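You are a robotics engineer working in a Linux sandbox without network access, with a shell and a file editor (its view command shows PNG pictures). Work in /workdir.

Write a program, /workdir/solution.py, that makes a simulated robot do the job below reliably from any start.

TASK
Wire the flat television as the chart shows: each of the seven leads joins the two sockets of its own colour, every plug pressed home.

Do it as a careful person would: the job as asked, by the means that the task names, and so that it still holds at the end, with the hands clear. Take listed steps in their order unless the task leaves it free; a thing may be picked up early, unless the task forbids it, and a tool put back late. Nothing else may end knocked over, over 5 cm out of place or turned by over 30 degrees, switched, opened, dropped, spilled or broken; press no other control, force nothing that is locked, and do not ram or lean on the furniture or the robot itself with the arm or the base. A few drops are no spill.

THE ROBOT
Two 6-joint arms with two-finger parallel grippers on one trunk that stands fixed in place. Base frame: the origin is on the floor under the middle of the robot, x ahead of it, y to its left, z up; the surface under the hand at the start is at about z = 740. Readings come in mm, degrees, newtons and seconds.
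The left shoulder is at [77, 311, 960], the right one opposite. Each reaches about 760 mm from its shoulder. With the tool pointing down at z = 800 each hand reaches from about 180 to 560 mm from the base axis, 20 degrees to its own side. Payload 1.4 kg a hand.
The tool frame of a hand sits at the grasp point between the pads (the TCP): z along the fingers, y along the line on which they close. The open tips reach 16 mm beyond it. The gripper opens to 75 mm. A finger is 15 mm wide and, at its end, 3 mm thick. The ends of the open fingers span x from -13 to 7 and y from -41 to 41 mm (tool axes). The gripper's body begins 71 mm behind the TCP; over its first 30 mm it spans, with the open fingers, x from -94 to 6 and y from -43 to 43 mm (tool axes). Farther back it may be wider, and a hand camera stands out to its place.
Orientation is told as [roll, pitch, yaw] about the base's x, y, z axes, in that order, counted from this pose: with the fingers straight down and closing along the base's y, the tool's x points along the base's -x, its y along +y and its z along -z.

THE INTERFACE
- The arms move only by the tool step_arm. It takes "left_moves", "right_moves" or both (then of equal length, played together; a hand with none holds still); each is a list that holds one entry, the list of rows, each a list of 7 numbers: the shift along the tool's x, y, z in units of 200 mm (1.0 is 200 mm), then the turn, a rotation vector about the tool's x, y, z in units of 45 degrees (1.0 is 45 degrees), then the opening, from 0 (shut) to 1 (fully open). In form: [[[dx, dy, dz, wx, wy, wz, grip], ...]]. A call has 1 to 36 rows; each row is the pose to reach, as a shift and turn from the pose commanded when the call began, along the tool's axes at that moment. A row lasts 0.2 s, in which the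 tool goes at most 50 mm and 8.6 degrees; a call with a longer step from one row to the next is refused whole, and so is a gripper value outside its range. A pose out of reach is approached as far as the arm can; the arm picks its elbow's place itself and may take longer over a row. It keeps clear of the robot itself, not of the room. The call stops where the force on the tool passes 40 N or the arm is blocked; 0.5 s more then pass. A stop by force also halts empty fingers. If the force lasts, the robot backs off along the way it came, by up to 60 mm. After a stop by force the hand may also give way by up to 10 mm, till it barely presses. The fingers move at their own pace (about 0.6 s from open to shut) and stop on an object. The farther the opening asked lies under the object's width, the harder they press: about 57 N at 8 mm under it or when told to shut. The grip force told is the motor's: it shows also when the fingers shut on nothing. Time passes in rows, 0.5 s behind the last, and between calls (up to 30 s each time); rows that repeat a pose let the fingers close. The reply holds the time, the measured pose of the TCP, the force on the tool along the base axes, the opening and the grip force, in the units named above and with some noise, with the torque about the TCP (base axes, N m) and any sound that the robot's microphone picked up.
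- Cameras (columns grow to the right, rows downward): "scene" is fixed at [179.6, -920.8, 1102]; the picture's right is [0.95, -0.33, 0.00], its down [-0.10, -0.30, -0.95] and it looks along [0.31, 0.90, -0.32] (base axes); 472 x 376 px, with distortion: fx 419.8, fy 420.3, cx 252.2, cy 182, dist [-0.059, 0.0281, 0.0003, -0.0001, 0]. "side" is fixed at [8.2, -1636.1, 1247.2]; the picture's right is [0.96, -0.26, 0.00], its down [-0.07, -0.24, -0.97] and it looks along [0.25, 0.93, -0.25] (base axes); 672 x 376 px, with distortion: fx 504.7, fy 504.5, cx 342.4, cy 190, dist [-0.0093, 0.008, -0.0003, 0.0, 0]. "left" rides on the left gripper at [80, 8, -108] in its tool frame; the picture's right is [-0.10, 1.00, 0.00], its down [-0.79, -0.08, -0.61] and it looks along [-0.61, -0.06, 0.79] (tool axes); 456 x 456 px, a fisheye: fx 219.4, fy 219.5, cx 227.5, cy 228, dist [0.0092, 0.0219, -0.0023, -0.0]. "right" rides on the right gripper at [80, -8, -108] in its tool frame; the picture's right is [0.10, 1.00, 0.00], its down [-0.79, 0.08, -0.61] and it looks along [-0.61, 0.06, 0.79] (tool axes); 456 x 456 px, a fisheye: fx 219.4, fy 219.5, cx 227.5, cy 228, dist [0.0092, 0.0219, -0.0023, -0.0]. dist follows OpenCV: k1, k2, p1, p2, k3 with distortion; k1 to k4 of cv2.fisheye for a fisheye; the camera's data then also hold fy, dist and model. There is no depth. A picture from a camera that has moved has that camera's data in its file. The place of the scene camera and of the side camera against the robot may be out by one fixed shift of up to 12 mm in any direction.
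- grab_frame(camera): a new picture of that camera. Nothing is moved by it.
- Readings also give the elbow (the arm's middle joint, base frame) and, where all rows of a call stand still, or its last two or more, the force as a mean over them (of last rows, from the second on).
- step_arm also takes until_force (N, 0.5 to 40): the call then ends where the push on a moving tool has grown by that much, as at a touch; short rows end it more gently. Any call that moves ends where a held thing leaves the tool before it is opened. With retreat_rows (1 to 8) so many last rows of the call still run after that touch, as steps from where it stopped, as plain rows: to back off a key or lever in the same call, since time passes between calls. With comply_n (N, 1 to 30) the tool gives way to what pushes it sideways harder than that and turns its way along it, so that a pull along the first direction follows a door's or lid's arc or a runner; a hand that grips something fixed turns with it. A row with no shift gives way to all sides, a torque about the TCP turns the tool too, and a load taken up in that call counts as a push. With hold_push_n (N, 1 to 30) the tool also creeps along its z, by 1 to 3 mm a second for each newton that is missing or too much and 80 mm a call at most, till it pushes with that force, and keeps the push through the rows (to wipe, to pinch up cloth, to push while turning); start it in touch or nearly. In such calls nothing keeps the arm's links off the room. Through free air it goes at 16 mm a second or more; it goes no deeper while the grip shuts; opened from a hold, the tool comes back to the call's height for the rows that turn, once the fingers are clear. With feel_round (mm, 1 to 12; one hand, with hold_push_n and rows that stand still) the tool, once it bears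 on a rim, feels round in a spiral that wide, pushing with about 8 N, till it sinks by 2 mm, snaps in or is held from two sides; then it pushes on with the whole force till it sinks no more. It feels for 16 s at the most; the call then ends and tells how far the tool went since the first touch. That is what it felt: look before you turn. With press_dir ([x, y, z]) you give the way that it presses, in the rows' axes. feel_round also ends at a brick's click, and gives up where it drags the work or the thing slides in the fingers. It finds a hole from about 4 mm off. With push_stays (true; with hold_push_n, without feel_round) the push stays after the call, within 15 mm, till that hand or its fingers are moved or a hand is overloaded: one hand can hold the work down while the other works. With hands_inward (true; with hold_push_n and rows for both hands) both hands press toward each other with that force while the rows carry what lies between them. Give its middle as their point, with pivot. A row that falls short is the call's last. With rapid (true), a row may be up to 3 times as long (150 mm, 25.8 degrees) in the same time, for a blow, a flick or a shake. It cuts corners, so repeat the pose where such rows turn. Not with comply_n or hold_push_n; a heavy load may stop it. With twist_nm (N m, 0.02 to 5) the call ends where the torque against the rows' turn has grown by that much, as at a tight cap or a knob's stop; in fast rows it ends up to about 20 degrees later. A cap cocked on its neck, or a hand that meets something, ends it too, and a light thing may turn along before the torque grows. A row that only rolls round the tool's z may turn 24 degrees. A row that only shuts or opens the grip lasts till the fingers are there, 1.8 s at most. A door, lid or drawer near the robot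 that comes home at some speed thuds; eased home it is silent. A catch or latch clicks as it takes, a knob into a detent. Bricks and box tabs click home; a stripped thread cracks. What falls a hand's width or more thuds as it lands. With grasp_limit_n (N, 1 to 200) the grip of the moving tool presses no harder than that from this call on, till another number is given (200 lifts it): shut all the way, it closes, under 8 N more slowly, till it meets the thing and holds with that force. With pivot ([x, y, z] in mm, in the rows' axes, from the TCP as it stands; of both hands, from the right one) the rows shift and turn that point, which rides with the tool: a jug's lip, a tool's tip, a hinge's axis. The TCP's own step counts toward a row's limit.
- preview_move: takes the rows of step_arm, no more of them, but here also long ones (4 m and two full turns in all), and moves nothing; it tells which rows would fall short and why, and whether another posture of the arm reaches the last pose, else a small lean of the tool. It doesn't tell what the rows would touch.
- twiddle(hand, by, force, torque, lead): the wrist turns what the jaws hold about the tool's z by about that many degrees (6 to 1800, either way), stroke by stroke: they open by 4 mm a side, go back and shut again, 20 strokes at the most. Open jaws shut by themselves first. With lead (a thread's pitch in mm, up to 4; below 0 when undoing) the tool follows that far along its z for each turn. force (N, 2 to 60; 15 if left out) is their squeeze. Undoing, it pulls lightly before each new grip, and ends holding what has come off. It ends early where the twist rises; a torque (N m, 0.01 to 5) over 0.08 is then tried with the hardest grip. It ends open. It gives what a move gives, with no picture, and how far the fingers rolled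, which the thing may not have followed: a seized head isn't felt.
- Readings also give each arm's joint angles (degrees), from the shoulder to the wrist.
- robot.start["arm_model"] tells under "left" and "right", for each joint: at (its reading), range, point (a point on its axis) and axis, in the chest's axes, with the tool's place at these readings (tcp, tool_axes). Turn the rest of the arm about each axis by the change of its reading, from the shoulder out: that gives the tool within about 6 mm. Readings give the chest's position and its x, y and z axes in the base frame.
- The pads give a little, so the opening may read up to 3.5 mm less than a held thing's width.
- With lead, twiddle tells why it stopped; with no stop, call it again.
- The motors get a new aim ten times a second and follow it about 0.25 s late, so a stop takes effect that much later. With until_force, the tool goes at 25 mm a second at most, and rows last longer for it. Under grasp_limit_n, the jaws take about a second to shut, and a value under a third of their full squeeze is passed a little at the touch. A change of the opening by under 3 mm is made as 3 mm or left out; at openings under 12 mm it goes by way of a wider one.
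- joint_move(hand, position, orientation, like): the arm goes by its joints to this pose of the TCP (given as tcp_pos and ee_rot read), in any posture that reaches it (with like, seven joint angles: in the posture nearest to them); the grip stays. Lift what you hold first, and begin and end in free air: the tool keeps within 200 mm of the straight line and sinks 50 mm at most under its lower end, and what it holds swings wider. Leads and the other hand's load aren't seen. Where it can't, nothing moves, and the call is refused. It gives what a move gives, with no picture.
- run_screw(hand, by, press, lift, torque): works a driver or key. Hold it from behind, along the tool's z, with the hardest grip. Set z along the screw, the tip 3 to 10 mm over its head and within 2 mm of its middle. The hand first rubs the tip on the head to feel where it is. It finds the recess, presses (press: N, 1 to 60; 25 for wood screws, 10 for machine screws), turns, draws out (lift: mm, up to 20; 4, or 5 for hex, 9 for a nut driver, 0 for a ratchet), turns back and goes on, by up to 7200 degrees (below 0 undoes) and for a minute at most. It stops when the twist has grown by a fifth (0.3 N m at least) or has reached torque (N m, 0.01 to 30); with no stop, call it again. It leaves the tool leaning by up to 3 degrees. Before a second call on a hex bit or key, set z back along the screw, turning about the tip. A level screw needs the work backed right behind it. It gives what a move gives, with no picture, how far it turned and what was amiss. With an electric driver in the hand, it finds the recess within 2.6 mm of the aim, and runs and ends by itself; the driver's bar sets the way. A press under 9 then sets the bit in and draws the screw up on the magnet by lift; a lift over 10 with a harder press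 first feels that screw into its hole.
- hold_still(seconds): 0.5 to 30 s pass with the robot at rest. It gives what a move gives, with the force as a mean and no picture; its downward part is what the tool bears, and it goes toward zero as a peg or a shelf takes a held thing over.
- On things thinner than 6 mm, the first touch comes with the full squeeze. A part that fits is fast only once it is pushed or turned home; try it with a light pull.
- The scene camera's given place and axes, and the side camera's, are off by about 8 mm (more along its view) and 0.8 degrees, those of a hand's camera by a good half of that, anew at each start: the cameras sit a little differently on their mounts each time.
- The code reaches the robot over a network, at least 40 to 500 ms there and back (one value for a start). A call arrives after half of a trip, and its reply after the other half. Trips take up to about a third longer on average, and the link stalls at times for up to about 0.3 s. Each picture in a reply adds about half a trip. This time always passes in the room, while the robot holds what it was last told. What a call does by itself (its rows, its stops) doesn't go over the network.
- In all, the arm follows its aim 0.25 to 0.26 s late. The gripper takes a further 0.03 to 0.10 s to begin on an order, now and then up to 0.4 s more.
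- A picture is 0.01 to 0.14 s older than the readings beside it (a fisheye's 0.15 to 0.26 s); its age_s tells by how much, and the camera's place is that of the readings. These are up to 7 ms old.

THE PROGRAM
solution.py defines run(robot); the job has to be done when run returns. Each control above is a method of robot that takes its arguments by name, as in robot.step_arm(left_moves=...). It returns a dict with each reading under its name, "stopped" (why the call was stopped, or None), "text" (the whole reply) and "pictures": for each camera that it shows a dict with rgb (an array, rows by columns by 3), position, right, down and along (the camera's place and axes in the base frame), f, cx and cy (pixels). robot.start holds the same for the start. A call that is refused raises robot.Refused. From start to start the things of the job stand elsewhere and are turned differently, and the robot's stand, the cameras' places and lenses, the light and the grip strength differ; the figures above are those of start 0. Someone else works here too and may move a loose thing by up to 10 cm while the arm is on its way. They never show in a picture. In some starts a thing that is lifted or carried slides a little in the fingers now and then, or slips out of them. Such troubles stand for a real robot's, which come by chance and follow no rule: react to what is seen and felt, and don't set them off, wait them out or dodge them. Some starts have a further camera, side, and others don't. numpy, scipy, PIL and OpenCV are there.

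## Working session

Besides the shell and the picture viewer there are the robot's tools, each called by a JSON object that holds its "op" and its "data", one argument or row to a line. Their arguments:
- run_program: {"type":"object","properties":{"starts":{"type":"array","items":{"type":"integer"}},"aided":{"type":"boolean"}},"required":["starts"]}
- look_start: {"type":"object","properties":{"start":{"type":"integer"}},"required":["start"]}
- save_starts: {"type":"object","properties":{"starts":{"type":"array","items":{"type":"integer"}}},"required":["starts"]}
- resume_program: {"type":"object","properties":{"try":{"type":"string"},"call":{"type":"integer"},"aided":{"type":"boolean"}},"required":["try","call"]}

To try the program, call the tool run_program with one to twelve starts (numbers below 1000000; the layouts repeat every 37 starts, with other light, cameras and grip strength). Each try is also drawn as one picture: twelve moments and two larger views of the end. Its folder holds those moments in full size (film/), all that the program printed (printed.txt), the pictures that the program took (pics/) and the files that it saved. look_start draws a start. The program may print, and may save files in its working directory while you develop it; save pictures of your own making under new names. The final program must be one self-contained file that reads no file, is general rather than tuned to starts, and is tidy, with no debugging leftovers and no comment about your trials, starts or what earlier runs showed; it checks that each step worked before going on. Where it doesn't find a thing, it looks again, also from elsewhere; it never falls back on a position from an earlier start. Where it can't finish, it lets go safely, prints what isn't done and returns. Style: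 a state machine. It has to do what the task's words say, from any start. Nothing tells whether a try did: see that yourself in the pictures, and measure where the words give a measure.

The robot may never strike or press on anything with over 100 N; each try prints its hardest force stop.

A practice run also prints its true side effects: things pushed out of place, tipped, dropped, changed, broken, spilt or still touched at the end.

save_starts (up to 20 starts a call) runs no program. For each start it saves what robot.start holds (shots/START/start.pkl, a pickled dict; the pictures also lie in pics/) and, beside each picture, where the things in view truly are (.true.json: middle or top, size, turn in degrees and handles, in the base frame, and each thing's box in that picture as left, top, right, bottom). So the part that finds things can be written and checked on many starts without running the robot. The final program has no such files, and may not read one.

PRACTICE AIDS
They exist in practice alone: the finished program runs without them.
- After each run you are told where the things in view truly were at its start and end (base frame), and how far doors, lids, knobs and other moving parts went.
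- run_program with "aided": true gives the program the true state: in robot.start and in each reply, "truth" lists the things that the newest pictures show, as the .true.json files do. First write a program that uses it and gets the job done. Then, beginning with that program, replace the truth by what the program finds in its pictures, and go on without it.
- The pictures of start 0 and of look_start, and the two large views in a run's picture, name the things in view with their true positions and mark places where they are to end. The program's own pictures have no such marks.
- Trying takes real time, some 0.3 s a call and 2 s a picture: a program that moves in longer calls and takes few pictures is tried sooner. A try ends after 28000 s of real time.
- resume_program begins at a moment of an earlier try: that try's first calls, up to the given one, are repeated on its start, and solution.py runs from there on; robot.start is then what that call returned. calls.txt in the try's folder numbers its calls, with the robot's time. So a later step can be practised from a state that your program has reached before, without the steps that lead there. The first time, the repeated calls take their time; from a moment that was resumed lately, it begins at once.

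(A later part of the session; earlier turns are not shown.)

```bash
cd /workdir && sed -n 188,256p src/b_see.py; cat src/c_plan.py
```

```text
    spread = np.array([3, 3, 5, 0.4, 0.4, 0.4])
    pose, _ = view.search((points - 1.5 * outward, points + 1.5 * outward, cue, points[:0], cue[:0]), view.pose, spread)
    pose, found = view.fit(lambda *_: (points, tangent, outward, cue), pose, view.pose, 2 * spread, (4, 3, 2, 2, 1.5))
    return nominal @ inv(pose) @ view.pose, found


class Boxes:
    """A rigid model of boxes, each (middle, size, cue); one without height is a flat patch."""

    def __init__(self, boxes, step):
        self.middle, size = (np.array([box[i] for box in boxes], float) for i in (0, 1))
        self.half = size / 2
        self.cue = np.array([CUES.index(box[2]) for box in boxes])
        rows = []
        for index, (middle, half) in enumerate(zip(self.middle, self.half)):
            for axis in range(3):
                tangent, first, second = np.roll(np.eye(3), -axis, 0)
                count = int(np.ceil((2 * half[axis] - 2) / max(step, half[axis] / 10)))
                for a, b in ((1, 1), (1, -1), (-1, 1), (-1, -1)):
                    normals = a * first, b * second
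                    if half[2] == 0 and min(normals[0][2], normals[1][2]) < 0:
                        continue
                    for t in (np.arange(max(count, 0)) + 0.5) / max(count, 1) * 2 - 1:
                        point = middle + half * (normals[0] + normals[1]) + tangent * t * (half[axis] - 1)
                        rows.append((*point, *tangent, *normals[0], *normals[1], index))
        rows = np.array(rows)
        self.points, self.tangent, self.first, self.second = (rows[:, i:i + 3] for i in (0, 3, 6, 9))
        self.owner = rows[:, 12].astype(int)

    def hidden(self, points, eye):
        """Whether a box lies between each point and the eye, both in the model's frame."""
        way = unit(eye - points)
        way = np.where(np.abs(way) < 1e-6, 1e-6, way)[:, None]
        a, b = ((self.middle + s * (self.half - 0.1) - points[:, None]) / way for s in (-1, 1))
        near, far = np.minimum(a, b).max(-1), np.maximum(a, b).min(-1)
        return ((far > np.maximum(near, 0.5)) & (self.half[:, 2] > 0)).any(1)

    def outline(self, view, pose, masked=True):
        """The edge points that the view shows, with tangents, outward directions and cues."""
        eye = put(inv(pose), [view.eye])[0]
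        way = unit(eye - self.points)
        a, b = ((way * normal).sum(1) for normal in (self.first, self.second))
        flat = self.half[self.owner, 2] == 0
        rim = flat | (a * b < 0)
        outward = self.first + self.second
        outward[flat, 2] = 0
        across = unit(np.cross(self.tangent, way))
        outward = across * np.sign((across * outward).sum(1) + 1e-9)[:, None]
        keep = (flat | (np.maximum(a, b) > 0)) & (rim | (np.minimum(a, b) > 0.2))
        keep &= np.abs((way * self.tangent).sum(1)) < 0.97
        keep[keep] = ~self.hidden(self.points[keep], eye)
        if masked:
            keep &= view.sees(view.project(put(pose, self.points - outward)))
        cue = np.where(rim, self.cue[self.owner], CUES.index("none"))
        return self.points[keep], self.tangent[keep], outward[keep], cue[keep]

    def probes(self, view, pose, depth, most=160, masked=False):
        """Points just inside and outside the outline, and on the boxes' faces, for View.rate."""
        points, _, outward, cue = self.outline(view, pose, masked)
        every = max(1, len(points) // most)
        points, outward, cue = points[::every], outward[::every], cue[::every]
        coloured = cue < CUES.index("dark")
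        owner = np.argmin(np.abs(np.abs(points[:, None] - self.middle) - self.half).sum(-1)
                          + 1e3 * (cue[:, None] != self.cue), 1)
        filling = (points + self.middle[owner])[coloured] / 2
        return points - depth * outward, points + depth * outward, cue, filling[::2], cue[coloured][::2]


# ---------------------------------------------------------------- the television and its plugs
# ---------------------------------------------------------------- planning

# Balls (x, y, z, radius) that stand for a hand; a finger's y counts from its pad.
FINGER_BALLS = np.array([(3, 2, 12, 4), (-4, 2, 11, 4), (2, 3, 0, 5), (-14, 3, -1, 5), (0, 6, -17, 7), (-28, 6, -18, 7),
                         (-4, 10, -38, 11), (-46, 9, -40, 10), (-7, 14, -60, 15), (-45, 14, -60, 15), (-78, 12, -62, 14)])
BODY_BALLS = np.array([*((x, y, -86, 19) for x in (-77, -44, -11) for y in (-26, 26)), (-44, 0, -122, 34),
                       (10, 0, -128, 9), (35, 0, -128, 9), (60, 0, -128, 9), (90, 0, -125, 21)])
RADII = np.r_[FINGER_BALLS[:, 3].repeat(2), BODY_BALLS[:, 3], 40, 38, 45, 42, 42, 45, 50, 45]
TIPS, FINGERS = 8, 2 * len(FINGER_BALLS)
CAMERA = np.array([80.0, 0, -108])


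def lack(value, wanted):
    """0 where a value is as large as wanted, 1 where it is zero, and more below that."""
    return np.square(np.maximum(wanted - value, 0) / wanted)


def optimise(cost, centre, spread, count=400):
    """The cheapest vector that random search finds round a centre, and its cost; cost takes a stack of them."""
    x = np.vstack([centre, centre + RANDOM.normal(size=(2 * count, len(centre))) * spread])
    for width in (0.5, 0.3, 0.17, 0.09, 0.04, 0.0):
        costs = cost(x)
        elite = x[np.argsort(costs)[:max(2, int(40 * width))]]
        noise = RANDOM.normal(size=(count // 2, len(centre))) * RANDOM.uniform(0.2, 1.3, (count // 2, 1))
        x = np.vstack([elite, elite[RANDOM.integers(len(elite), size=count // 2)] + noise * width * spread])
    return elite[0], float(costs.min())


class Posture:
    """An arm at a stack of joint angles, as balls."""

    def __init__(self, hand, q, gap, margin=None):
        joints, self.tool = joint_frames(hand, q)
        self.hand, self.q = hand, q
        self.margin = np.minimum(q - JOINT_LOW, JOINT_HIGH - q).min(-1) if margin is None else margin
        fingers = (FINGER_BALLS[:, None, :3] + [0, gap / 2, 0]) * [[1, 1, 1], [1, -1, 1]]
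        (shoulder, _), (elbow, _), (knuckle, _), (wrist, axis) = joints[1:5]
        links = [wrist, wrist + 74 * SIDE[hand] * axis, *(knuckle + t * (elbow - knuckle) for t in np.linspace(0, 1, 5)),
                 (shoulder + elbow) / 2]
        self.balls = np.concatenate([put(self.tool, np.vstack([*fingers, BODY_BALLS[:, :3]])), np.stack(links, -2)], -2)

    @classmethod
    def at(cls, hand, pose, gap):
        q, margin = inverse(hand, pose)
        return cls(hand, q, gap, margin)

    def distance(self, points, radii, skip=0):
        """The least distance to other balls, leaving out the first of its own."""
        own = self.balls[..., skip:, :]
        squares = (np.square(own).sum(-1)[..., None] + np.square(points).sum(-1)[..., None, :]
                   - 2 * own @ np.swapaxes(points, -1, -2))
        return (np.sqrt(np.maximum(squares, 0)) - RADII[skip:, None] - radii).min((-1, -2))

    def crowding(self, other, meeting=False):
        """The cost of being near the other arm; where the hands meet, their fingers may come close."""
        if not meeting:
            return 3 * lack(self.distance(other.balls, RADII), 30)
        return 3 * lack(np.minimum(self.distance(other.balls, RADII, FINGERS), other.distance(self.balls, RADII, FINGERS)), 25)


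def cable_curve(start, out, end, back, count=9):
    """Points on a slack cable that leaves its two ends in these directions."""
    start, out, end, back = np.broadcast_arrays(start, out, end, back)
    handle = 25 + 0.3 * norm(end - start)[..., None]
    t = np.linspace(0, 1, count)[:, None]
    weights = np.hstack([(1 - t) ** 3, 3 * t * (1 - t) ** 2, 3 * t ** 2 * (1 - t), t ** 3])
    return weights @ np.stack([start, start + handle * out, end + handle * back, end], -2)


def box_distance(points, low, high):
    outside = np.maximum(np.subtract(low, points), points - high)
    return norm(np.maximum(outside, 0)) + np.minimum(outside.max(-1), 0)


class Room:
    """What stands about: the table, the robot's stand, the television with its seated plugs, and the chart."""

    def __init__(self):
        self.tv, self.seated = tv_guess(420, 50, 0), set()

    def socket(self, colour, index):
        return self.tv @ shift(*SOCKETS[colour][index], 0)

    def local(self, points):
        return (points - place(self.tv)) @ self.tv[:3, :3]

    def on_table(self, points):
        """Whether points lie beside the television and the chart."""
        x, y, _ = np.moveaxis(self.local(points), -1, 0)
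        return (x < -128) | (np.abs(y) > np.where(x > 165, 300, 212))

    def clearance(self, points, table=True):
        local = self.local(points)
        chart = np.maximum(0.94 * (185 + 0.35 * local[..., 2] - local[..., 0]), np.abs(local[..., 1]) - 290)
        return np.minimum.reduce([points[..., 2] - TABLE_Z * table, box_distance(local, (-118, -206, -99), (138, 206, -3)), chart,
                                  box_distance(points, (-200, -435, 0), (168, 435, 846)),
                                  norm(points[..., :2] - [-20, 0]) - 60])

    def plugs(self, sockets):
        return put(self.tv, [(*SOCKETS[colour][index], z) for colour, index in sockets for z in (10, 24)])

    def arch(self, colour):
        """Points on the cable of a lead that is wired."""
        a, b = put(self.tv, [(*xy, 20) for xy in SOCKETS[colour]])
        return cable_curve(a, 1.4 * Z, b, 1.4 * Z)[1:-1]

    def tangle(self, posture, sockets, skip=0):
        """The cost of being near the plugs in these sockets and near the cables between them."""
        cost = 3 * lack(posture.distance(self.plugs(sockets), 10, skip), 12) if sockets else 0
        arches = [self.arch(colour) for colour, index in sockets if index == 0 and (colour, 1) in sockets]
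        return cost + (0.15 * np.minimum(lack(posture.distance(np.vstack(arches), 3), 25), 3) if arches else 0)

    def strain(self, posture, room=30, skip=0):
        """The cost of a posture: near a joint's limit, near straight, or nearer than room to anything."""
        clearance = (self.clearance(posture.balls) - RADII)[..., skip:].min(-1)
        base = posture.distance(np.array([[60, -300 * SIDE[posture.hand], z] for z in (890, 960)]), 60)
        return (3 * lack(posture.margin, 9) + 0.5 * lack(posture.q[..., 2] - JOINT_LOW[2], 35)
                + 3 * lack(clearance, room) + 3 * lack(base, 30) + self.tangle(posture, self.seated, skip))


# ---------------------------------------------------------------- how plugs are held and seated

GRASP_POINT, CABLE_POINT, STUB = np.array([2.0, 0, 14.5]), np.array([0.0, 0, 12.0]), 45.0
FLAT_TILT, STEEP_TILT = 51.0, 39.0
LEAN, SIDE_LEAN = 9.0, 5.0
BEND = 22.0
JOINT_STIFFNESS = np.array([80.0, 80, 80, 10, 10, 10])


def roll_between(a, b):
    """How far plug b is turned about its axis against plug a; half a turn makes no difference."""
    return (heading((inv(a) @ b)[..., :3, 0]) + 90) % 180 - 90


class Hold:
    """How a hand holds a lead: the near plug's pose in the tool's frame, and how far behind it the grip is."""

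    def __init__(self, plug, stub=0.0):
        self.plug, self.stub, self.twist = plug, stub, 0.0
        self.tilt = np.degrees(np.arctan2(plug[0, 2], plug[2, 2]))
        self.roll = roll_between(turn(Y, self.tilt), plug)
        self.wide = abs(self.roll) < 45

    @classmethod
    def on_plug(cls, wide, tilt):
        return cls(shift(GRASP_POINT) @ turn(Y, tilt) @ turn(Z, 0 if wide else 90))

    @classmethod
    def on_cable(cls, roll, tilt=90.0, stub=STUB):
        return cls(shift(CABLE_POINT) @ turn(Y, tilt) @ turn(Z, roll) @ shift(0, 0, stub), stub)

    def outlet(self, tool):
        """Where the free cable leaves the hand, and in which direction."""
        plug = tool @ self.plug
        return place(plug) - max(self.stub, PLUG_BACK) * plug[..., :3, 2], -plug[..., :3, 2]

    def free_length(self, colour):
        return LEAD_LENGTH[colour] - 7 - PLUG_BACK - max(self.stub, PLUG_BACK)

    def hanging(self, tool, colour):
        """The far plug's pose when it hangs free."""
        start, way = self.outlet(tool)
        angle = np.arccos(np.clip(-way[..., 2:], -1, 1))
        drop = self.free_length(colour) + PLUG_BACK - 2 * BEND * (1 - np.cos(angle / 2))
        at = start + unit(way * [1, 1, 0]) * 2 * BEND * np.sin(angle / 2) - drop * Z
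        rot = turn(unit(np.cross(way, -Z)), np.degrees(angle[..., 0])) @ tool @ self.plug @ turn(X, 180) @ turn(Z, self.twist)
        return frame(rot[..., :3, :3], at)


def pressing(hand, q, point, force):
    """How far the joints' aims have to lead for a force at a point."""
    return np.degrees(jacobian(hand, q, point)[:3].T @ force / JOINT_STIFFNESS)


class Berth:
    """One way for a hand to seat a plug: the socket, the hand's heading on the television, and its tilt."""

    def __init__(self, hand, colour, index, yaw, tilt):
        self.hand, self.colour, self.index, self.yaw = hand, colour, index, yaw
        self.key, self.hold = (colour, index), Hold.on_plug(yaw == 0, tilt)
        self.steep = tilt < FLAT_TILT

    def mouth(self, tv):
        """The middle of the socket's mouth, with x along the hand's heading."""
        return tv @ shift(*SOCKETS[self.colour][self.index], 0) @ turn(Z, self.yaw)

    def plug(self, tv, tip, lean=0.0, side=0.0):
        """The plug's pose with its tip here, leaning away from the hand and to the left."""
        return (self.mouth(tv) @ shift(tip) @ turn(Y, lean) @ turn(X, -side) @ DOWN
                @ turn(Z, 0 if self.hold.wide else 90) @ shift(0, 0, -PLUG_TIP))

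    def seated(self, tv):
        return self.plug(tv, (SEAT_HEIGHT - PLUG_TIP) * Z)

    def postures(self, tv):
        """The arm with the plug home, at the socket's mouth, and above it."""
        plugs = [self.seated(tv), self.plug(tv, 3 * Z, LEAN, SIDE_LEAN), self.plug(tv, 40 * Z, LEAN)]
        return Posture.at(self.hand, np.array(plugs) @ inv(self.hold.plug), 22)

    def cost(self, room):
        postures = self.postures(room.tv)
        q = postures.q[0] + pressing(self.hand, postures.q[0], place(self.mouth(room.tv)), -30 * Z)
        return (room.strain(postures, 3, FINGERS).max() + lack(Posture(self.hand, q, 22).margin, 4)
                + 0.1 * self.hold.wide + 0.3 * self.steep)


def wirings(room, colour):
    """The ways to wire a lead, each (cost, first berth, second berth)."""
    ways = []
    for hand in HANDS:
        berths = [Berth(hand, colour, index, yaw, tilt)
                  for index in (0, 1) for yaw in (-90, 0, 90) for tilt in (FLAT_TILT, STEEP_TILT)]
        costs = {berth: berth.cost(room) for berth in berths}
        for second in berths:
            other = colour, 1 - second.index
            ahead = unit(place(inv(second.mouth(room.tv)) @ room.socket(*other)))[0]
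            cost = costs[second] + room.tangle(second.postures(room.tv), {other}).max() + 0.4 * max(0.2 - ahead, 0)
            ways += [(cost + costs[first] + 0.3 * first.steep, first, second) for first in berths if first.key == other]
    return sorted(ways, key=lambda way: way[0])[:16]


def plan_order(room, nearer):
    """The leads' order and wirings, so that hands stay clear of what is wired; nearer tells each lead's side."""
    options = {}
    for colour, hand in nearer.items():
        options[colour] = []
        for cost, first, second in wirings(room, colour):
            handovers = 1 if first.hand == hand else 2 * second.hold.wide
            postures = [berth.postures(room.tv) for berth in (first, second)]
            clash = {other: sum(room.tangle(posture, {(other, 0), (other, 1)}).max() for posture in postures)
                     for other in nearer if other != colour}
            options[colour].append((cost + 0.3 * handovers, clash, (first, second)))
    plans = {frozenset(): (0.0, [])}
    for _ in nearer:
        longer = {}
        for done, (total, steps) in plans.items():
            for colour in (colour for colour in nearer if colour not in done):
                for cost, clash, berths in options[colour]:
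                    cost += total + sum(clash[other] for other in done)
                    if cost < longer.get(done | {colour}, (np.inf,))[0]:
                        longer[done | {colour}] = cost, steps + [berths]
        plans = longer
    return plans[frozenset(nearer)][1]
```

```bash
cd /workdir && cat src/d_move.py src/e_cell.py
```

```text
# ---------------------------------------------------------------- moving

FRICTION = np.array([0.4, 1.1, 0.8, 0.8, 0.8, 0.6])
PLAY = np.array([0.6, 0.8, 0.8, 1.5, 1.3, 2.0])
SAG = np.array([0, -0.5, -0.3, 0.2, 0, 0])
FULL_OPEN = 75.0
PARK = {hand: shift(300, 430 * SIDE[hand], 1020) @ DOWN for hand in HANDS}


class Setback(Exception):
    """A step did not work out; the state machine looks again and decides anew."""


def read_pose(reading, hand):
    rot = Rotation.from_euler("xyz", reading[hand + "_ee_rot"], degrees=True).as_matrix()
    return frame(rot, reading[hand + "_tcp_pos"]) @ DOWN


def picture_pose(picture):
    u, _, v = np.linalg.svd(np.array([picture["right"], picture["down"], picture["along"]], float).T)
    return frame(u @ v, picture["position"])


def table_colour(view):
    """The colour that a neutral grey as bright as the table has in this picture."""
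    pixels = view.rgb[view.free[..., 0] > 0]
    red, blue = (pixels[:, i] / (pixels[:, 1] + 1) for i in (0, 2))
    pixels = pixels[(red > 0.8) & (red < 1.15) & (blue > 0.78) & (blue < 1.12)]
    return np.median(pixels[pixels[:, 1] >= np.percentile(pixels[:, 1], 60)], 0) / TABLE_TINT


class Arms:
    """Both arms, commanded in joint angles, and their cameras."""

    def __init__(self, robot):
        self.robot, self.reading, self.heard = robot, robot.start, ""
        self.offset = {hand: np.zeros(6) for hand in HANDS}
        self.aim = {hand: self.joints(hand) for hand in HANDS}
        self.opening = {hand: FULL_OPEN for hand in HANDS}
        self.sag = {hand: SAG.copy() for hand in HANDS}
        self.mount = {hand: inv(read_pose(robot.start, hand)) @ picture_pose(robot.start["pictures"][hand])
                      for hand in HANDS}
        self.balance = {hand: np.ones(3) for hand in HANDS}

    def joints(self, hand):
        return inverse(hand, read_pose(self.reading, hand))[0] + self.offset[hand]

    def tool(self, hand):
        return forward(hand, self.joints(hand))

    def gap(self, hand):
        return self.reading[hand + "_finger_gap"]

    def correct(self, offsets):
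        """From now on, count each arm's joint angles with these offsets to its readings."""
        for hand in HANDS:
            self.aim[hand] = self.aim[hand] + offsets[hand] - self.offset[hand]
        self.offset = offsets

    def look(self, hand):
        self.picture = self.robot.grab_frame(camera=hand)["pictures"][hand]
        return View(self.picture, self.tool(hand), self.mount[hand], self.gap(hand), self.balance[hand])

    def calibrate(self, hand):
        """Find a camera's colour cast and its place on the hand; it has to look at the table."""
        self.balance[hand] = np.ones(3)
        self.balance[hand] = table_colour(self.look(hand))
        view = View(self.picture, self.tool(hand), self.mount[hand], self.gap(hand), self.balance[hand])
        mount, found = calibrate_mount(view, self.mount[hand])
        if found > 0.6:
            self.mount[hand] = mount
        return found > 0.6

    def home(self, hand):
        """Go to the parking pose by an absolute command, which later steps count from."""
        self.reading = self.robot.joint_move(hand=hand, position=place(PARK[hand]).tolist(), orientation=[0, 0, 0])
        self.aim[hand] = inverse(hand, PARK[hand])[0] + self.offset[hand]

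    def play(self, rows):
        """Send rows of joint aims, equally many for each hand named."""
        for first in range(0, len(next(iter(rows.values()))), 36):
            moves, last = {}, {}
            for hand, aims in rows.items():
                aims = np.clip(aims[first:first + 36] - self.offset[hand], JOINT_LOW + 0.5, JOINT_HIGH - 0.5)
                steps = inv(forward(hand, self.aim[hand] - self.offset[hand])) @ forward(hand, aims)
                moves[hand + "_moves"] = [[[*map(float, untwist(step) / ([200] * 3 + [45] * 3)),
                                            self.opening[hand] / FULL_OPEN] for step in steps]]
                last[hand] = aims[-1] + self.offset[hand]
            self.reading = self.robot.step_arm(**moves)
            text, stopped = self.reading["text"], self.reading["stopped"]
            self.heard += "".join(line for line in text.split("\n") if "heard" in line)
            for hand in rows:
                self.aim[hand] = self.joints(hand) if stopped or f"{hand} hand out of reach" in text else last[hand]
            if stopped:
                raise Setback(f"a move was stopped ({stopped})")

    def sweep(self, stations, step=36.0, hold=1):
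        """Pass through joint angles, in step for the hands named, in rows that the robot accepts."""
        rows = {hand: [self.aim[hand]] for hand in stations}
        for goals in zip(*stations.values()):
            goals, count = {hand: goal + self.sag[hand] for hand, goal in zip(stations, goals)}, 1
            for hand, goal in goals.items():
                poses = forward(hand, np.linspace(rows[hand][-1], goal, 5))
                hops = np.array([untwist(hop) for hop in inv(poses[:-1]) @ poses[1:]])
                count = max(count, np.ceil(4 * max(norm(hops[:, :3]).max() / step, norm(hops[:, 3:]).max() / 7.6)))
            for hand, goal in goals.items():
                rows[hand] += list(np.linspace(rows[hand][-1], goal, int(count) + 1)[1:])
        self.play({hand: aims[1:] + aims[-1:] * hold for hand, aims in rows.items()})

    def glide(self, hand, *poses, step=25.0):
        self.sweep({hand: list(inverse(hand, np.array(poses))[0])}, step)

    def run_up(self, hand, pose, start):
        """The joint steps from a pose back to a start, each long enough to take up the joint's play."""
        away = inverse(hand, start)[0] - inverse(hand, pose)[0]
        return np.where(away < 0, -1, 1) * np.maximum(np.abs(away), PLAY)

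    def close_in(self, hand, pose, away):
        """Reach a pose closely: back off, then creep up, so that friction acts the same way each time."""
        goal, drag = inverse(hand, pose)[0], -np.sign(away) * FRICTION
        creep = [goal + drag + away * share for share in (0.85, 0.6, 0.38, 0.2, 0.08, 0)]
        self.sweep({hand: [goal + away - drag] * 2 + creep}, 20, hold=2)
        self.sag[hand] = np.clip(self.sag[hand] + 0.6 * (goal - self.joints(hand)), SAG - 1, SAG + 1)

    def push(self, hand, pose, point, force, rows):
        """Lead the soft joints beyond a pose, so that the hand presses with this force at the point."""
        q = inverse(hand, pose)[0]
        goal = q + pressing(hand, q, point, force)
        self.sweep({hand: list(np.linspace(self.aim[hand] - self.sag[hand], goal, rows + 1)[1:])}, hold=2)

    def grip(self, hand, opening):
        self.opening[hand] = opening
        self.play({hand: [self.aim[hand]]})


# ---------------------------------------------------------------- both arms and the lead between them

class Cell:
    """The arms in the room, what they hold of the lead at hand, and the moves that have to respect both."""

    def __init__(self, robot):
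        self.arms, self.room = Arms(robot), Room()
        self.colour, self.holds = None, {}

    def posture(self, hand):
        return Posture(hand, self.arms.joints(hand), self.arms.opening[hand])

    def anchors(self):
        """The backs of this lead's seated plugs."""
        return [place(self.room.socket(*key)) + (SEAT_HEIGHT + PLUG_BACK) * Z
                for key in self.room.seated if key[0] == self.colour]

    def load_cost(self, postures):
        """The cost of pulling the held lead taut, or of dragging its plugs over things."""
        ends, length, cost = self.anchors(), LEAD_LENGTH.get(self.colour, 0) - 7 - 2 * PLUG_BACK, 0
        for hand, hold in self.holds.items():
            ends.append(hold.outlet(postures[hand].tool)[0])
            length -= max(hold.stub - PLUG_BACK, 0)
            cost = cost + 2 * lack(self.room.clearance(place(postures[hand].tool @ hold.plug)) - PLUG_TIP, 25)
        if self.holds and len(ends) > 1:
            return cost + 3 * lack(length - norm(ends[0] - ends[1]), 25)
        for hand, hold in self.holds.items():
            hanging = place(hold.hanging(postures[hand].tool, self.colour))
            cost = cost + lack(self.room.clearance(hanging) - PLUG_TIP, 70)
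            cost = cost + 0.3 * lack(postures[OTHER[hand]].distance(hanging[..., None, :], 12), 25)
        return cost

    def travel(self, goals, load=True):
        """Bring the hands to their goals by a way that keeps clear of everything; an arm without a goal stays."""
        start = np.concatenate([self.arms.joints(hand) for hand in HANDS])
        end = np.concatenate([inverse(hand, goals[hand])[0] if hand in goals else self.arms.joints(hand) for hand in HANDS])
        free = np.repeat([hand in goals for hand in HANDS], 6)

        def course(x, count):
            t = np.linspace(0, 1, count + 2)[1:-1, None]
            paced = t + np.tanh(x[:, None, 12:]).repeat(6, -1) * np.sin(np.pi * t) / np.pi
            return start + (end - start) * paced + free * x[:, None, :12] * np.sqrt(np.sin(np.pi * t))

        def cost(x):
            q = course(x, 11)
            postures = {hand: Posture(hand, q[..., 6 * i:6 * i + 6], self.arms.opening[hand]) for i, hand in enumerate(HANDS)}
            total = sum(self.room.strain(postures[hand]) for hand in goals) + postures["left"].crowding(postures["right"])
            return (total + load * self.load_cost(postures)).mean(-1) + np.square(x[:, :12] / 100).sum(-1)

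        x = np.zeros(14)
        if cost(x[None])[0] > 0.03:
            x, _ = optimise(cost, x, np.array([8, 8, 10, 12, 10, 12] * 2 + [0.7, 0.7]), 160)
        count = int(np.clip(np.abs(end - start).max() / 8 + np.abs(x[:12]).max() / 3, 1, 9))
        q = np.vstack([course(x[None], count)[0], end])
        self.arms.sweep({hand: list(q[:, 6 * i:6 * i + 6]) for i, hand in enumerate(HANDS) if hand in goals})

    def viewpoint(self, hand, target, distance, yaw=0.0, pitch=0.0):
        """A pose, near the one asked for, from which the hand's camera has a free view of the target."""
        def poses(x):
            return shift(target) @ attitude(x[:, 0], x[:, 1]) @ shift(-CAMERA - x[:, 2:] * unit(Z - 0.12 * X))

        wanted, spread = np.array([yaw, pitch, distance]), np.array([30, 15, 40.0])
        x, _ = optimise(lambda x: self.room.strain(Posture.at(hand, poses(x), self.arms.opening[hand]), 45)
                        + 0.05 * np.square((x - wanted) / spread).sum(-1), wanted, spread, 100)
        return poses(x[None])[0]

    def look_at(self, hand, target, distance, yaw=0.0, pitch=0.0):
        self.travel({hand: self.viewpoint(hand, target, distance, yaw, pitch), OTHER[hand]: PARK[OTHER[hand]]})
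        return self.arms.look(hand)

    def meeting_cost(self, holder, tool, plug, wanted, rolls=(0,), facing=False):
        """The cost of offering a plug to the other hand, and that hand's pose.

        It may grip from either side and askew by one of the rolls, as its pads square the plug.
        Next to the holder's fingers it has to face them.
        """
        taker, offer = OTHER[holder], Posture.at(holder, tool, 2)
        rolls = np.array(rolls, float)
        pose = plug @ turn(Z, np.r_[rolls, rolls + 180][:, None]) @ inv(wanted.plug)
        near, far = (Posture.at(taker, pose @ shift(0, 0, -back), 32) for back in (0, 60))
        cost = self.room.strain(near) + self.room.strain(far) + offer.crowding(near, True) + offer.crowding(far, True)
        cost += 0.2 * np.square(np.tile(rolls, 2) / 20)[:, None]
        if facing:
            own, other = (unit(np.cross(hand[..., :3, 2], plug[..., :3, 2])) for hand in (tool, pose))
            cost += 1.5 * np.square(1 + (own * other).sum(-1))
        best, each = cost.argmin(0), np.arange(len(plug))
        holding = self.room.strain(offer) + self.room.strain(Posture.at(holder, tool @ shift(0, 0, -45), 20))
        return holding + cost[best, each], pose[best, each]

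    def plan_hanging(self, holder, wanted):
        """Poses for the holder to let the far plug hang, and for the other hand to grip there."""
        hold, side = self.holds[holder], SIDE[holder]
        steepest = min(hold.tilt % 360 - 30, 75)
        centre, spread = np.array([370, 40 * side, 1060, -75 * side, steepest - 5]), np.array([50, 80, 30, 35, 15.0])

        def rate(x):
            tool = shift(x[:, :3]) @ attitude(x[:, 3], np.minimum(x[:, 4], steepest))
            plug = hold.hanging(tool, self.colour)
            cost, pose = self.meeting_cost(holder, tool, plug, wanted)
            cost += lack(self.room.clearance(place(plug)), 115) + 0.01 * np.square((x - centre) / spread).sum(-1)
            return cost, tool, pose

        x, cost = optimise(lambda x: rate(x)[0], centre, spread)
        if cost > 3:
            raise Setback("the hands cannot meet at the hanging plug")
        return (part[0] for part in rate(x[None])[1:])

    def plan_stub(self, holder, wanted):
        """Poses for the holder to offer the plug next to its fingers, and for the other hand to grip it."""
        hold, side, anchors = self.holds[holder], SIDE[holder], self.anchors()
        centre = np.r_[anchors[0] + 100 * Z if anchors else (370, 0, 1040), -80 * side, 75, 0]
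        spread = np.array([60, 60, 25, 25, 18, 55.0])
        askew = np.clip(((wanted.roll - hold.roll + 90) % 180 - 90) / 3, -20, 20)

        def rate(x):
            tool = shift(x[:, :3]) @ attitude(*x[:, 3:].T)
            plug = tool @ hold.plug
            cost, pose = self.meeting_cost(holder, tool, plug, wanted, (askew,), True)
            hanging = place(hold.hanging(tool, self.colour))
            cable = cable_curve(*hold.outlet(tool), anchors[0] if anchors else hanging, Z)
            if anchors:
                spare = hold.free_length(self.colour) - norm(np.diff(cable, axis=-2)).sum(-1)
                cost += 2 * lack(spare + 10, 20) + 0.05 * np.square((spare - 10) / 30)
            else:
                cost += lack(self.room.clearance(hanging), 90)
            eye = put(pose, [CAMERA - 20 * Z])
            sight = eye + np.linspace(0, 0.8, 7)[:, None] * (place(plug)[:, None] - eye)
            cost += 0.6 * lack(norm(cable[:, 2:, None] - sight[:, None]).min((1, 2)), 35)
            cost += 0.3 * lack(Posture.at(OTHER[holder], pose, 32).distance(cable[:, 3:], 2), 20)
            cost += 0.3 * lack(Posture.at(holder, tool, 2).distance(cable[:, 3:], 2), 12)
            return cost + 0.005 * np.square((x - centre) / spread).sum(-1), tool, pose

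        x, cost = optimise(lambda x: rate(x)[0], centre, spread, 700)
        if cost > 4:
            raise Setback("the hands cannot meet at the second plug")
        return (part[0] for part in rate(x[None])[1:])

    def plan_escort(self, berth):
        """A pose for the helper that leaves the cable slack while the other hand seats its plug."""
        helper = OTHER[berth.hand]
        hold, side, busy = self.holds[helper], SIDE[helper], berth.postures(self.room.tv)
        busy = Posture(berth.hand, busy.q[::2, None], 22)
        back = place(berth.seated(self.room.tv)) + PLUG_BACK * Z
        centre = np.r_[back + [0, 70 * side, 110], -75 * side, 55, 0]
        spread = np.array([60, 60, 30, 30, 20, 25.0])

        def cost(x):
            tool = shift(x[:, :3]) @ attitude(*x[:, 3:].T)
            posture, cable = Posture.at(helper, tool, 2), cable_curve(*hold.outlet(tool), back, Z)
            spare = hold.free_length(self.colour) - norm(np.diff(cable, axis=-2)).sum(-1)
            return (self.room.strain(posture) + posture.crowding(busy).max(0) + 2 * lack(spare + 5, 20)
                    + lack(self.room.clearance(place(tool @ hold.plug)), 70)
                    + 0.01 * np.square((x - centre) / spread).sum(-1))

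        x, _ = optimise(cost, centre, spread)
        return shift(x[:3]) @ attitude(*x[3:])
```

```bash
cd /workdir && cat src/f_job.py src/z_run.py
```

```text
# ---------------------------------------------------------------- the job

CABLE_GAP, NARROW_GAP, WIDE_GAP = (0.7, 4.5), (10.5, 13.6), (13.6, 16.8)


class Job(Cell):
    """The state machine: each state is a method that does one step, checks it, and returns the next state."""

    def __init__(self, robot):
        super().__init__(robot)
        self.plan, self.lies, self.setbacks = [], {}, 0

    def run(self):
        state = self.survey
        while state:
            try:
                state = state()
            except Setback as setback:
                print(f"{self.colour or 'start'}, {state.__name__}: {setback}")
                state = self.recover

    # ---- looking round

    def survey(self):
        arms, room = self.arms, self.room
        for hand in HANDS:
            arms.home(hand)
        for hand in HANDS:
            arms.grip(hand, FULL_OPEN)
            for x in (330, 420, 500):
                if arms.calibrate(hand):
                    break
                self.look_at(hand, (x, 480 * SIDE[hand], TABLE_Z), 330)
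        sightings = []
        for hand in HANDS:
            side = SIDE[hand]
            for yaw, pitch, distance, aside in ((0, 5, 360, 0), (-45, 20, 270, 0), (15, 0, 250, 70), (-90, 25, 230, -50),
                                                (-85, 45, 190, 0)):
                known = any(seen[0] == hand for seen in sightings)
                view = self.look_at(hand, put(room.tv, [(0, aside * side, 0)])[0], distance, yaw * side, pitch)
                tv, found = find_tv(view, room.tv, 15 if known else 80)
                if found > 0.6:
                    sightings.append((hand, arms.joints(hand) - arms.offset[hand], inv(view.tool) @ tv))
                    offsets, room.tv = fit_offsets(sightings, tv)
                    arms.correct(offsets)
        if min(sum(seen[0] == hand for seen in sightings) for hand in HANDS) < 3:
            raise Setback("the television was not seen well enough")
        scores = dict.fromkeys(SOCKETS, 0.45)
        for x in (330, 520):
            self.travel({hand: self.viewpoint(hand, (x, place(room.tv)[1] + 340 * SIDE[hand], TABLE_Z), 360) for hand in HANDS})
            for view in [arms.look(hand) for hand in HANDS]:
                for colour in SOCKETS:
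                    path, score = find_lead(view, colour, room.on_table)
                    if score > scores[colour]:
                        scores[colour], self.lies[colour] = score, path.mean(0)
        self.plan = plan_order(room, {colour: self.nearer(self.lies[colour]) if colour in self.lies else None
                                      for colour in SOCKETS})
        return self.decide

    def nearer(self, point):
        return "left" if point[1] > place(self.room.tv)[1] else "right"

    def decide(self):
        """Choose the next step from what is seated and what is held."""
        self.plan = [berths for berths in self.plan if any(berth.key not in self.room.seated for berth in berths)]
        if not self.plan:
            return self.finish
        first, second = self.plan[0]
        self.colour, inserter, helper = first.colour, first.hand, OTHER[first.hand]
        has_plug = inserter in self.holds and not self.holds[inserter].stub
        if first.key in self.room.seated:
            return self.seat if has_plug else self.take_stub if helper in self.holds else self.unplug
        if has_plug:
            return self.seat if helper in self.holds else self.hand_over
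        if helper in self.holds and self.suits(self.holds[helper], first if first.steep else second):
            return self.take_stub if first.steep else self.take_hanging
        return self.hand_over if self.holds else self.fetch

    @staticmethod
    def suits(hold, berth):
        """Whether the plug next to this grip on the cable can be taken for a berth."""
        askew = (hold.roll - berth.hold.roll + 90) % 180 - 90
        return hold.tilt > 0 and 33 < hold.stub < 68 and abs(askew) < 55

    def berth(self):
        return next(berth for berth in self.plan[0] if berth.key not in self.room.seated)

    # ---- fetching a lead

    def locate(self):
        """Find the lead at hand where it lies; returns the hand on that side, its view, and the lead's course."""
        middle = place(self.room.tv)[1]
        spots = [np.array([x, middle + side * y, TABLE_Z]) for y in (320, 500) for x in (320, 520) for side in (1, -1)]
        if self.colour in self.lies:
            spots = sorted([self.lies[self.colour], *spots], key=lambda spot: norm(spot - self.lies[self.colour]))
        for spot in spots:
            for _ in range(2):
                hand = self.nearer(spot)
                self.arms.opening[hand] = FULL_OPEN
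                view = self.look_at(hand, spot * [1, 1, 0] + TABLE_Z * Z, 320)
                path, score = find_lead(view, self.colour, self.room.on_table)
                if score > 0.65:
                    self.lies[self.colour] = path.mean(0)
                    return hand, view, path
                if score < 0.3:
                    break
                spot = path.mean(0)
        raise Setback("the lead was not found")

    def plan_pick(self, hand, view, path):
        """The best grip on a lying cable near the plug at the start of its course: cost, tool pose and hold."""
        first, second = self.plan[0]
        berth = first if first.steep else second
        step, flip, pitch = (a.ravel() for a in np.meshgrid(np.arange(5, 10), (0, 180), np.arange(-24, 37, 6.0)))
        yaw = heading(path[step + 1] - path[step - 1]) + flip
        tool = attitude(yaw, pitch)
        corner = np.clip(pitch / 2, -5, 5)[:, None] * X + 15.5 * Z
        tool = shift(path[step] * [1, 1, 0] + TABLE_Z * Z) @ tool @ shift(-corner)
        holds = [Hold.on_cable(90, 90 + p - f, s * TRACE_STEP) for s, f, p in zip(step, flip, pitch)]
        handovers = [1 if hand == berth.hand else 2 * (not self.suits(hold, berth)) for hold in holds]
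        posture = Posture.at(hand, tool, 20)
        footprint = put(shift(path[step]) @ turn(Z, yaw), [(x, y, 0) for x in (-9, -3, 3, 9) for y in range(-15, 16, 3)])
        cost = (self.room.strain(posture, 12, FINGERS) + self.room.strain(Posture.at(hand, shift(0, 0, 60) @ tool, 20))
                + 3 * lack((self.room.clearance(posture.balls, False) - RADII).min(-1), 6)
                + 1.5 * np.tanh(clutter(view, self.colour, footprint).sum(-1) / 2) + 0.3 * np.array(handovers)
                + np.square(pitch / 40) + np.square((step * TRACE_STEP - STUB) / 35))
        best = np.argmin(cost)
        return cost[best], tool[best], holds[best], path

    def fetch(self):
        """Pinch the lead's cable just behind a plug and lift it."""
        arms = self.arms
        hand, view, whole = self.locate()
        cost, tool, hold, whole = min((self.plan_pick(hand, view, path) for path in (whole, whole[::-1])), key=lambda p: p[0])
        if cost > 5:
            raise Setback("the lead lies out of reach")
        arms.opening[hand] = 20
        self.travel({hand: shift(0, 0, 70) @ tool})
        away = arms.run_up(hand, tool, shift(0, 0, 20) @ tool)
        arms.close_in(hand, shift(0, 0, 35) @ tool, away)
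        view = arms.look(hand)
        path, score = find_lead(view, self.colour, lambda points: norm(points - whole[0]) < 28, whole=False)
        if score < 0.4:
            raise Setback("the lead is no longer there")
        _, tool, hold, _ = self.plan_pick(hand, view, path)
        arms.close_in(hand, shift(0, 0, 4) @ tool, away)
        arms.push(hand, tool, place(tool), -4 * Z, 2)
        arms.grip(hand, 0)
        arms.glide(hand, shift(0, 0, 15) @ tool, shift(0, 0, 40) @ tool, step=12)
        if not CABLE_GAP[0] < arms.gap(hand) < CABLE_GAP[1]:
            arms.glide(hand, shift(0, 0, 12) @ tool)
            arms.grip(hand, 20)
            arms.glide(hand, shift(0, 0, 70) @ tool)
            raise Setback("the cable was missed")
        self.holds[hand] = hold
        over = (whole[-1] - whole[0]) * [0.55, 0.55, 0] + 230 * Z

        def lifted(x):
            return shift(x[:, :3] + over + place(tool)) @ attitude(heading(-tool[:3, 0]), x[:, 3])

        x, _ = optimise(lambda x: self.room.strain(Posture.at(hand, lifted(x), 2)) + np.square(x / [200, 200, 60, 150]).sum(-1),
                        np.zeros(4), np.array([50, 50, 15, 20.0]), 100)
        self.travel({hand: lifted(x[None])[0]}, load=False)
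        self.measure_stub(hand)
        return self.decide

    def measure_stub(self, hand):
        """Look at the plug next to the fingers that hold the cable; returns its pose."""
        hold, view = self.holds[hand], self.arms.look(hand)
        plug = view.tool @ hold.plug
        if hold.tilt > 0:
            droop = np.cross(plug[:3, 2], -Z)
            prior = shift(6 * np.cross(droop, plug[:3, 2])) @ frame((turn(droop, 15) @ plug)[:3, :3], place(plug))
            seen, found = find_plug(view, self.colour, prior, (9, 9, 6, 12, 12, 50))
            if found > 0.4:
                plug, local = seen, inv(view.tool) @ seen
                self.holds[hand] = Hold.on_cable(Hold(local).roll, hold.tilt, norm(place(local) - CABLE_POINT))
                self.holds[hand].twist = hold.twist
        return plug

    # ---- from hand to hand

    def spot(self, hand, plug, spread):
        seen, found = find_plug(self.arms.look(hand), self.colour, plug, spread)
        if found < 0.4:
            raise Setback("the plug is not where it should be")
        return seen

    def take(self, hand, wanted, plug, facing):
        """Steer the open fingers to a grip on, or just behind, a plug in the air, and shut them."""
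        arms, holder = self.arms, OTHER[hand]
        tolerance = np.array([4, 4, 2.5] if wanted.stub else [2, 3, 2])
        for back in (40, 18, 0, 0, 0, 0):
            if back:
                cost, goal = self.meeting_cost(holder, arms.tool(holder)[None], plug[None], wanted, range(-24, 25, 4), facing)
                goal = goal[0]
                away = arms.run_up(hand, goal, goal @ shift(0, 0, -16))
            goal = shift(place(plug) - place(goal @ wanted.plug)) @ goal
            if inverse(hand, goal)[1] < 2 or untwist(inv(arms.tool(hand)) @ goal)[3:].max() > 70:
                raise Setback("the plug is out of reach")
            arms.close_in(hand, goal @ shift(0, 0, -back), away)
            plug = self.spot(hand, plug, (9, 9, 6, 6, 6, 35) if back else (5, 5, 4, 4, 4, 12))
            local = inv(arms.tool(hand)) @ plug
            if not back and (np.abs(place(local) - place(wanted.plug)) < tolerance).all():
                break
        arms.grip(hand, 0)
        low, high = CABLE_GAP if wanted.stub else WIDE_GAP if wanted.wide else NARROW_GAP
        if low < arms.gap(hand) < high:
            if wanted.stub:
                self.holds[hand] = Hold.on_cable(Hold(local).roll)
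                return
            self.holds[hand] = Hold(shift(place(local) * [1, 0, 1] - GRASP_POINT) @ Hold.on_plug(wanted.wide, Hold(local).tilt).plug)
            if self.measure_grasp(hand, arms.look(hand), wanted):
                return
        self.let_go(hand, 32)
        raise Setback("the grip did not close well")

    def measure_grasp(self, hand, view, wanted):
        """Find how the plug sits in the fingers; returns whether it can be seated like that."""
        hold = self.holds[hand]
        spread = (2, 0.5, 2, 0.7, 4, 0.7) if hold.wide else (0.5, 2, 2, 4, 0.7, 0.7)
        prior = shift(place(hold.plug) * [1, 0, 1]) @ turn(Y, hold.tilt) @ turn(Z, 0 if hold.wide else 90)
        plug, found = find_plug(view, self.colour, view.tool @ prior, spread)
        if found < 0.35:
            return False
        self.holds[hand] = hold = Hold(inv(view.tool) @ plug)
        error = place(inv(wanted.plug) @ hold.plug)
        return -3 < error[2] < 5 and norm(error[:2]) < 5 and abs(hold.tilt - wanted.tilt) < 9

    def let_go(self, hand, opening):
        """Open a hand and draw it back."""
        self.holds.pop(hand, None)
        self.arms.grip(hand, opening)
        tool = self.arms.tool(hand)
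        self.arms.glide(hand, tool @ shift(0, 0, -20), tool @ shift(0, 0, -45), step=15)

    def offer(self, holder, tool, goal):
        self.arms.opening[OTHER[holder]] = 32
        self.travel({holder: tool, OTHER[holder]: goal @ shift(0, 0, -65)})
        self.arms.robot.hold_still(seconds=1.5)

    def grip_hanging(self, holder, wanted):
        """Let the far plug hang, turn it as it is wanted, and grip there with the other hand."""
        hold = self.holds[holder]
        for _ in range(3):
            self.offer(holder, *self.plan_hanging(holder, wanted))
            expected = hold.hanging(self.arms.tool(holder), self.colour)
            plug = self.spot(OTHER[holder], expected, (16, 16, 10, 6, 6, 60))
            hold.twist += roll_between(expected, plug)
            if abs(roll_between(expected, plug)) < 25:
                break
        self.take(OTHER[holder], wanted, plug, False)

    def hand_over(self):
        """The free hand pinches the cable above the hanging plug; a hand that only held the cable lets go."""
        (holder, hold), = self.holds.items()
        first, second = self.plan[0]
        self.grip_hanging(holder, Hold.on_cable((first if first.steep and hold.stub else second).hold.roll))
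        if hold.stub:
            self.let_go(holder, 24)
        self.measure_stub(OTHER[holder])
        return self.decide

    def take_hanging(self):
        berth = self.berth()
        self.grip_hanging(OTHER[berth.hand], berth.hold)
        return self.decide

    def take_stub(self):
        """The inserter takes the plug next to the helper's fingers, and the helper lets go."""
        berth = self.berth()
        helper = OTHER[berth.hand]
        for _ in range(2):
            before = self.holds[helper].roll
            self.offer(helper, *self.plan_stub(helper, berth.hold))
            plug = self.measure_stub(helper)
            if abs((self.holds[helper].roll - before + 90) % 180 - 90) < 20:
                break
        self.take(berth.hand, berth.hold, self.spot(berth.hand, plug, (9, 9, 6, 6, 6, 20)), True)
        self.let_go(helper, 10)
        return self.decide

    # ---- seating a plug

    def sight(self, berth):
        """Look at the held plug and its socket; returns the tip's place at the mouth.

        How far off the tip is, is the least certain; so also the height at which it shows over the slot's middle.
        """
        view = self.arms.look(berth.hand)
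        tv, found = view.fit(TV_SHARP.outline, self.seen_tv, self.seen_tv, [10, 10, 10, 3, 3, 3], (6, 4, 3, 2, 2, 1.5))
        if found < 0.5:
            tv, found = track_tv(view, self.room.tv, 5, 1.2)
        if found < 0.45:
            raise Setback("the television is not where it was")
        self.seen_tv, self.room.tv = tv, tv_guess(*place(tv)[:2], heading(tv[:3, 0]))
        if not self.measure_grasp(berth.hand, view, berth.hold):
            raise Setback("the plug has shifted in the fingers")
        tip, eye = put(inv(berth.mouth(tv)), [*put(view.tool @ self.holds[berth.hand].plug, [PLUG_TIP * Z]), view.eye])
        return tip, tip[2] - tip[0] * (tip - eye)[2] / (tip - eye)[0]

    def tool_for(self, berth, tip, lean, side):
        return berth.plug(self.seen_tv, tip, lean, side) @ inv(self.holds[berth.hand].plug)

    def line_up(self, berth, aim):
        """Bring the leaning plug's tip just above a point of the socket's mouth."""
        tool = self.tool_for(berth, aim, LEAN, SIDE_LEAN)
        away = self.arms.run_up(berth.hand, tool, shift(0, 0, 10) @ tool)
        for height in (9, 3, 3, 3, 3, 3):
            self.arms.close_in(berth.hand, self.tool_for(berth, aim + height * Z, LEAN, SIDE_LEAN), away)
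            miss = self.sight(berth)[0] - aim
            if miss[2] < 5.5 and abs(miss[0]) < 1.5 and abs(miss[1]) < 0.9:
                break

    def press(self, berth):
        """Drop the tongue's low corner into the slot, slide it to the slot's corner, stand it up and push."""
        arms, hand = self.arms, berth.hand
        mouth, grasp = berth.mouth(self.seen_tv), self.holds[hand].plug @ shift(0, 0, PLUG_TIP)
        upright = berth.seated(self.seen_tv)[:3, :3]
        landing, arms.heard = place(arms.tool(hand) @ grasp), ""

        def lean_on(force, rows, attitude_change=None):
            tip = arms.tool(hand) @ grasp
            if attitude_change is not None:
                tip = frame((mouth @ turn(attitude_change) @ inv(mouth))[:3, :3] @ upright, place(tip))
            arms.push(hand, tip @ inv(grasp), place(tip), mouth[:3, :3] @ force, rows)
            return norm((place(arms.tool(hand) @ grasp) - landing)[:2]) < 11 + abs(force[2]) / 3 and "snap" not in arms.heard

        def sunk(depth):
            tip, height = self.sight(berth)
            return abs(tip[1]) < 2 and abs(tip[0]) < 7 and height < -depth

        going = (lean_on([1.5, 0, -5], 2) and lean_on([3, 3, -6], 4) and lean_on([8, 1, -10], 5)
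                 and lean_on([6, 0, -13], 5, np.zeros(3)) and lean_on([3, 0, -20], 3, np.zeros(3)))
        if going and sunk(1.5):
            for force, change in ((26, (0, -3, 0)), (28, (0, 4, 0)), (32, (0, 0, 0))):
                if not lean_on([2, 0, -force], 3, np.array(change, float)):
                    break
        lean_on([0, 0, -4], 3)
        lean_on([0, 0, -1], 1)
        return sunk(4.5 if "snap" in arms.heard else 6.2)

    def seat(self):
        berth = self.berth()
        hand, helper = berth.hand, OTHER[berth.hand]
        self.seen_tv = self.room.tv
        self.travel({hand: self.tool_for(berth, 35 * Z, LEAN, SIDE_LEAN),
                     helper: self.plan_escort(berth) if helper in self.holds else PARK[helper]})
        self.sight(berth)
        for back, aside in ((4, 0.7), (4, 0.7), (7, 0.7), (1.5, 0.7), (5, 2), (4, 0)):
            self.line_up(berth, np.array([-back * (0.65 if berth.hold.wide else 1), -aside, 0]))
            if self.press(berth):
                self.room.seated.add(berth.key)
                self.let_go(hand, 26)
                return self.decide
        raise Setback("the plug does not go in")

    # ---- setbacks and the end

    def unplug(self):
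        return None

    def recover(self):
        self.setbacks += 1
        for hand, hold in list(self.holds.items()):
            if self.arms.gap(hand) < 0.6:
                del self.holds[hand]
            elif not hold.stub:
                return None
        return self.decide if self.setbacks < 5 else None

    def finish(self):
        self.travel(PARK)
        return None


def run(robot):
    Job(robot).run()
```

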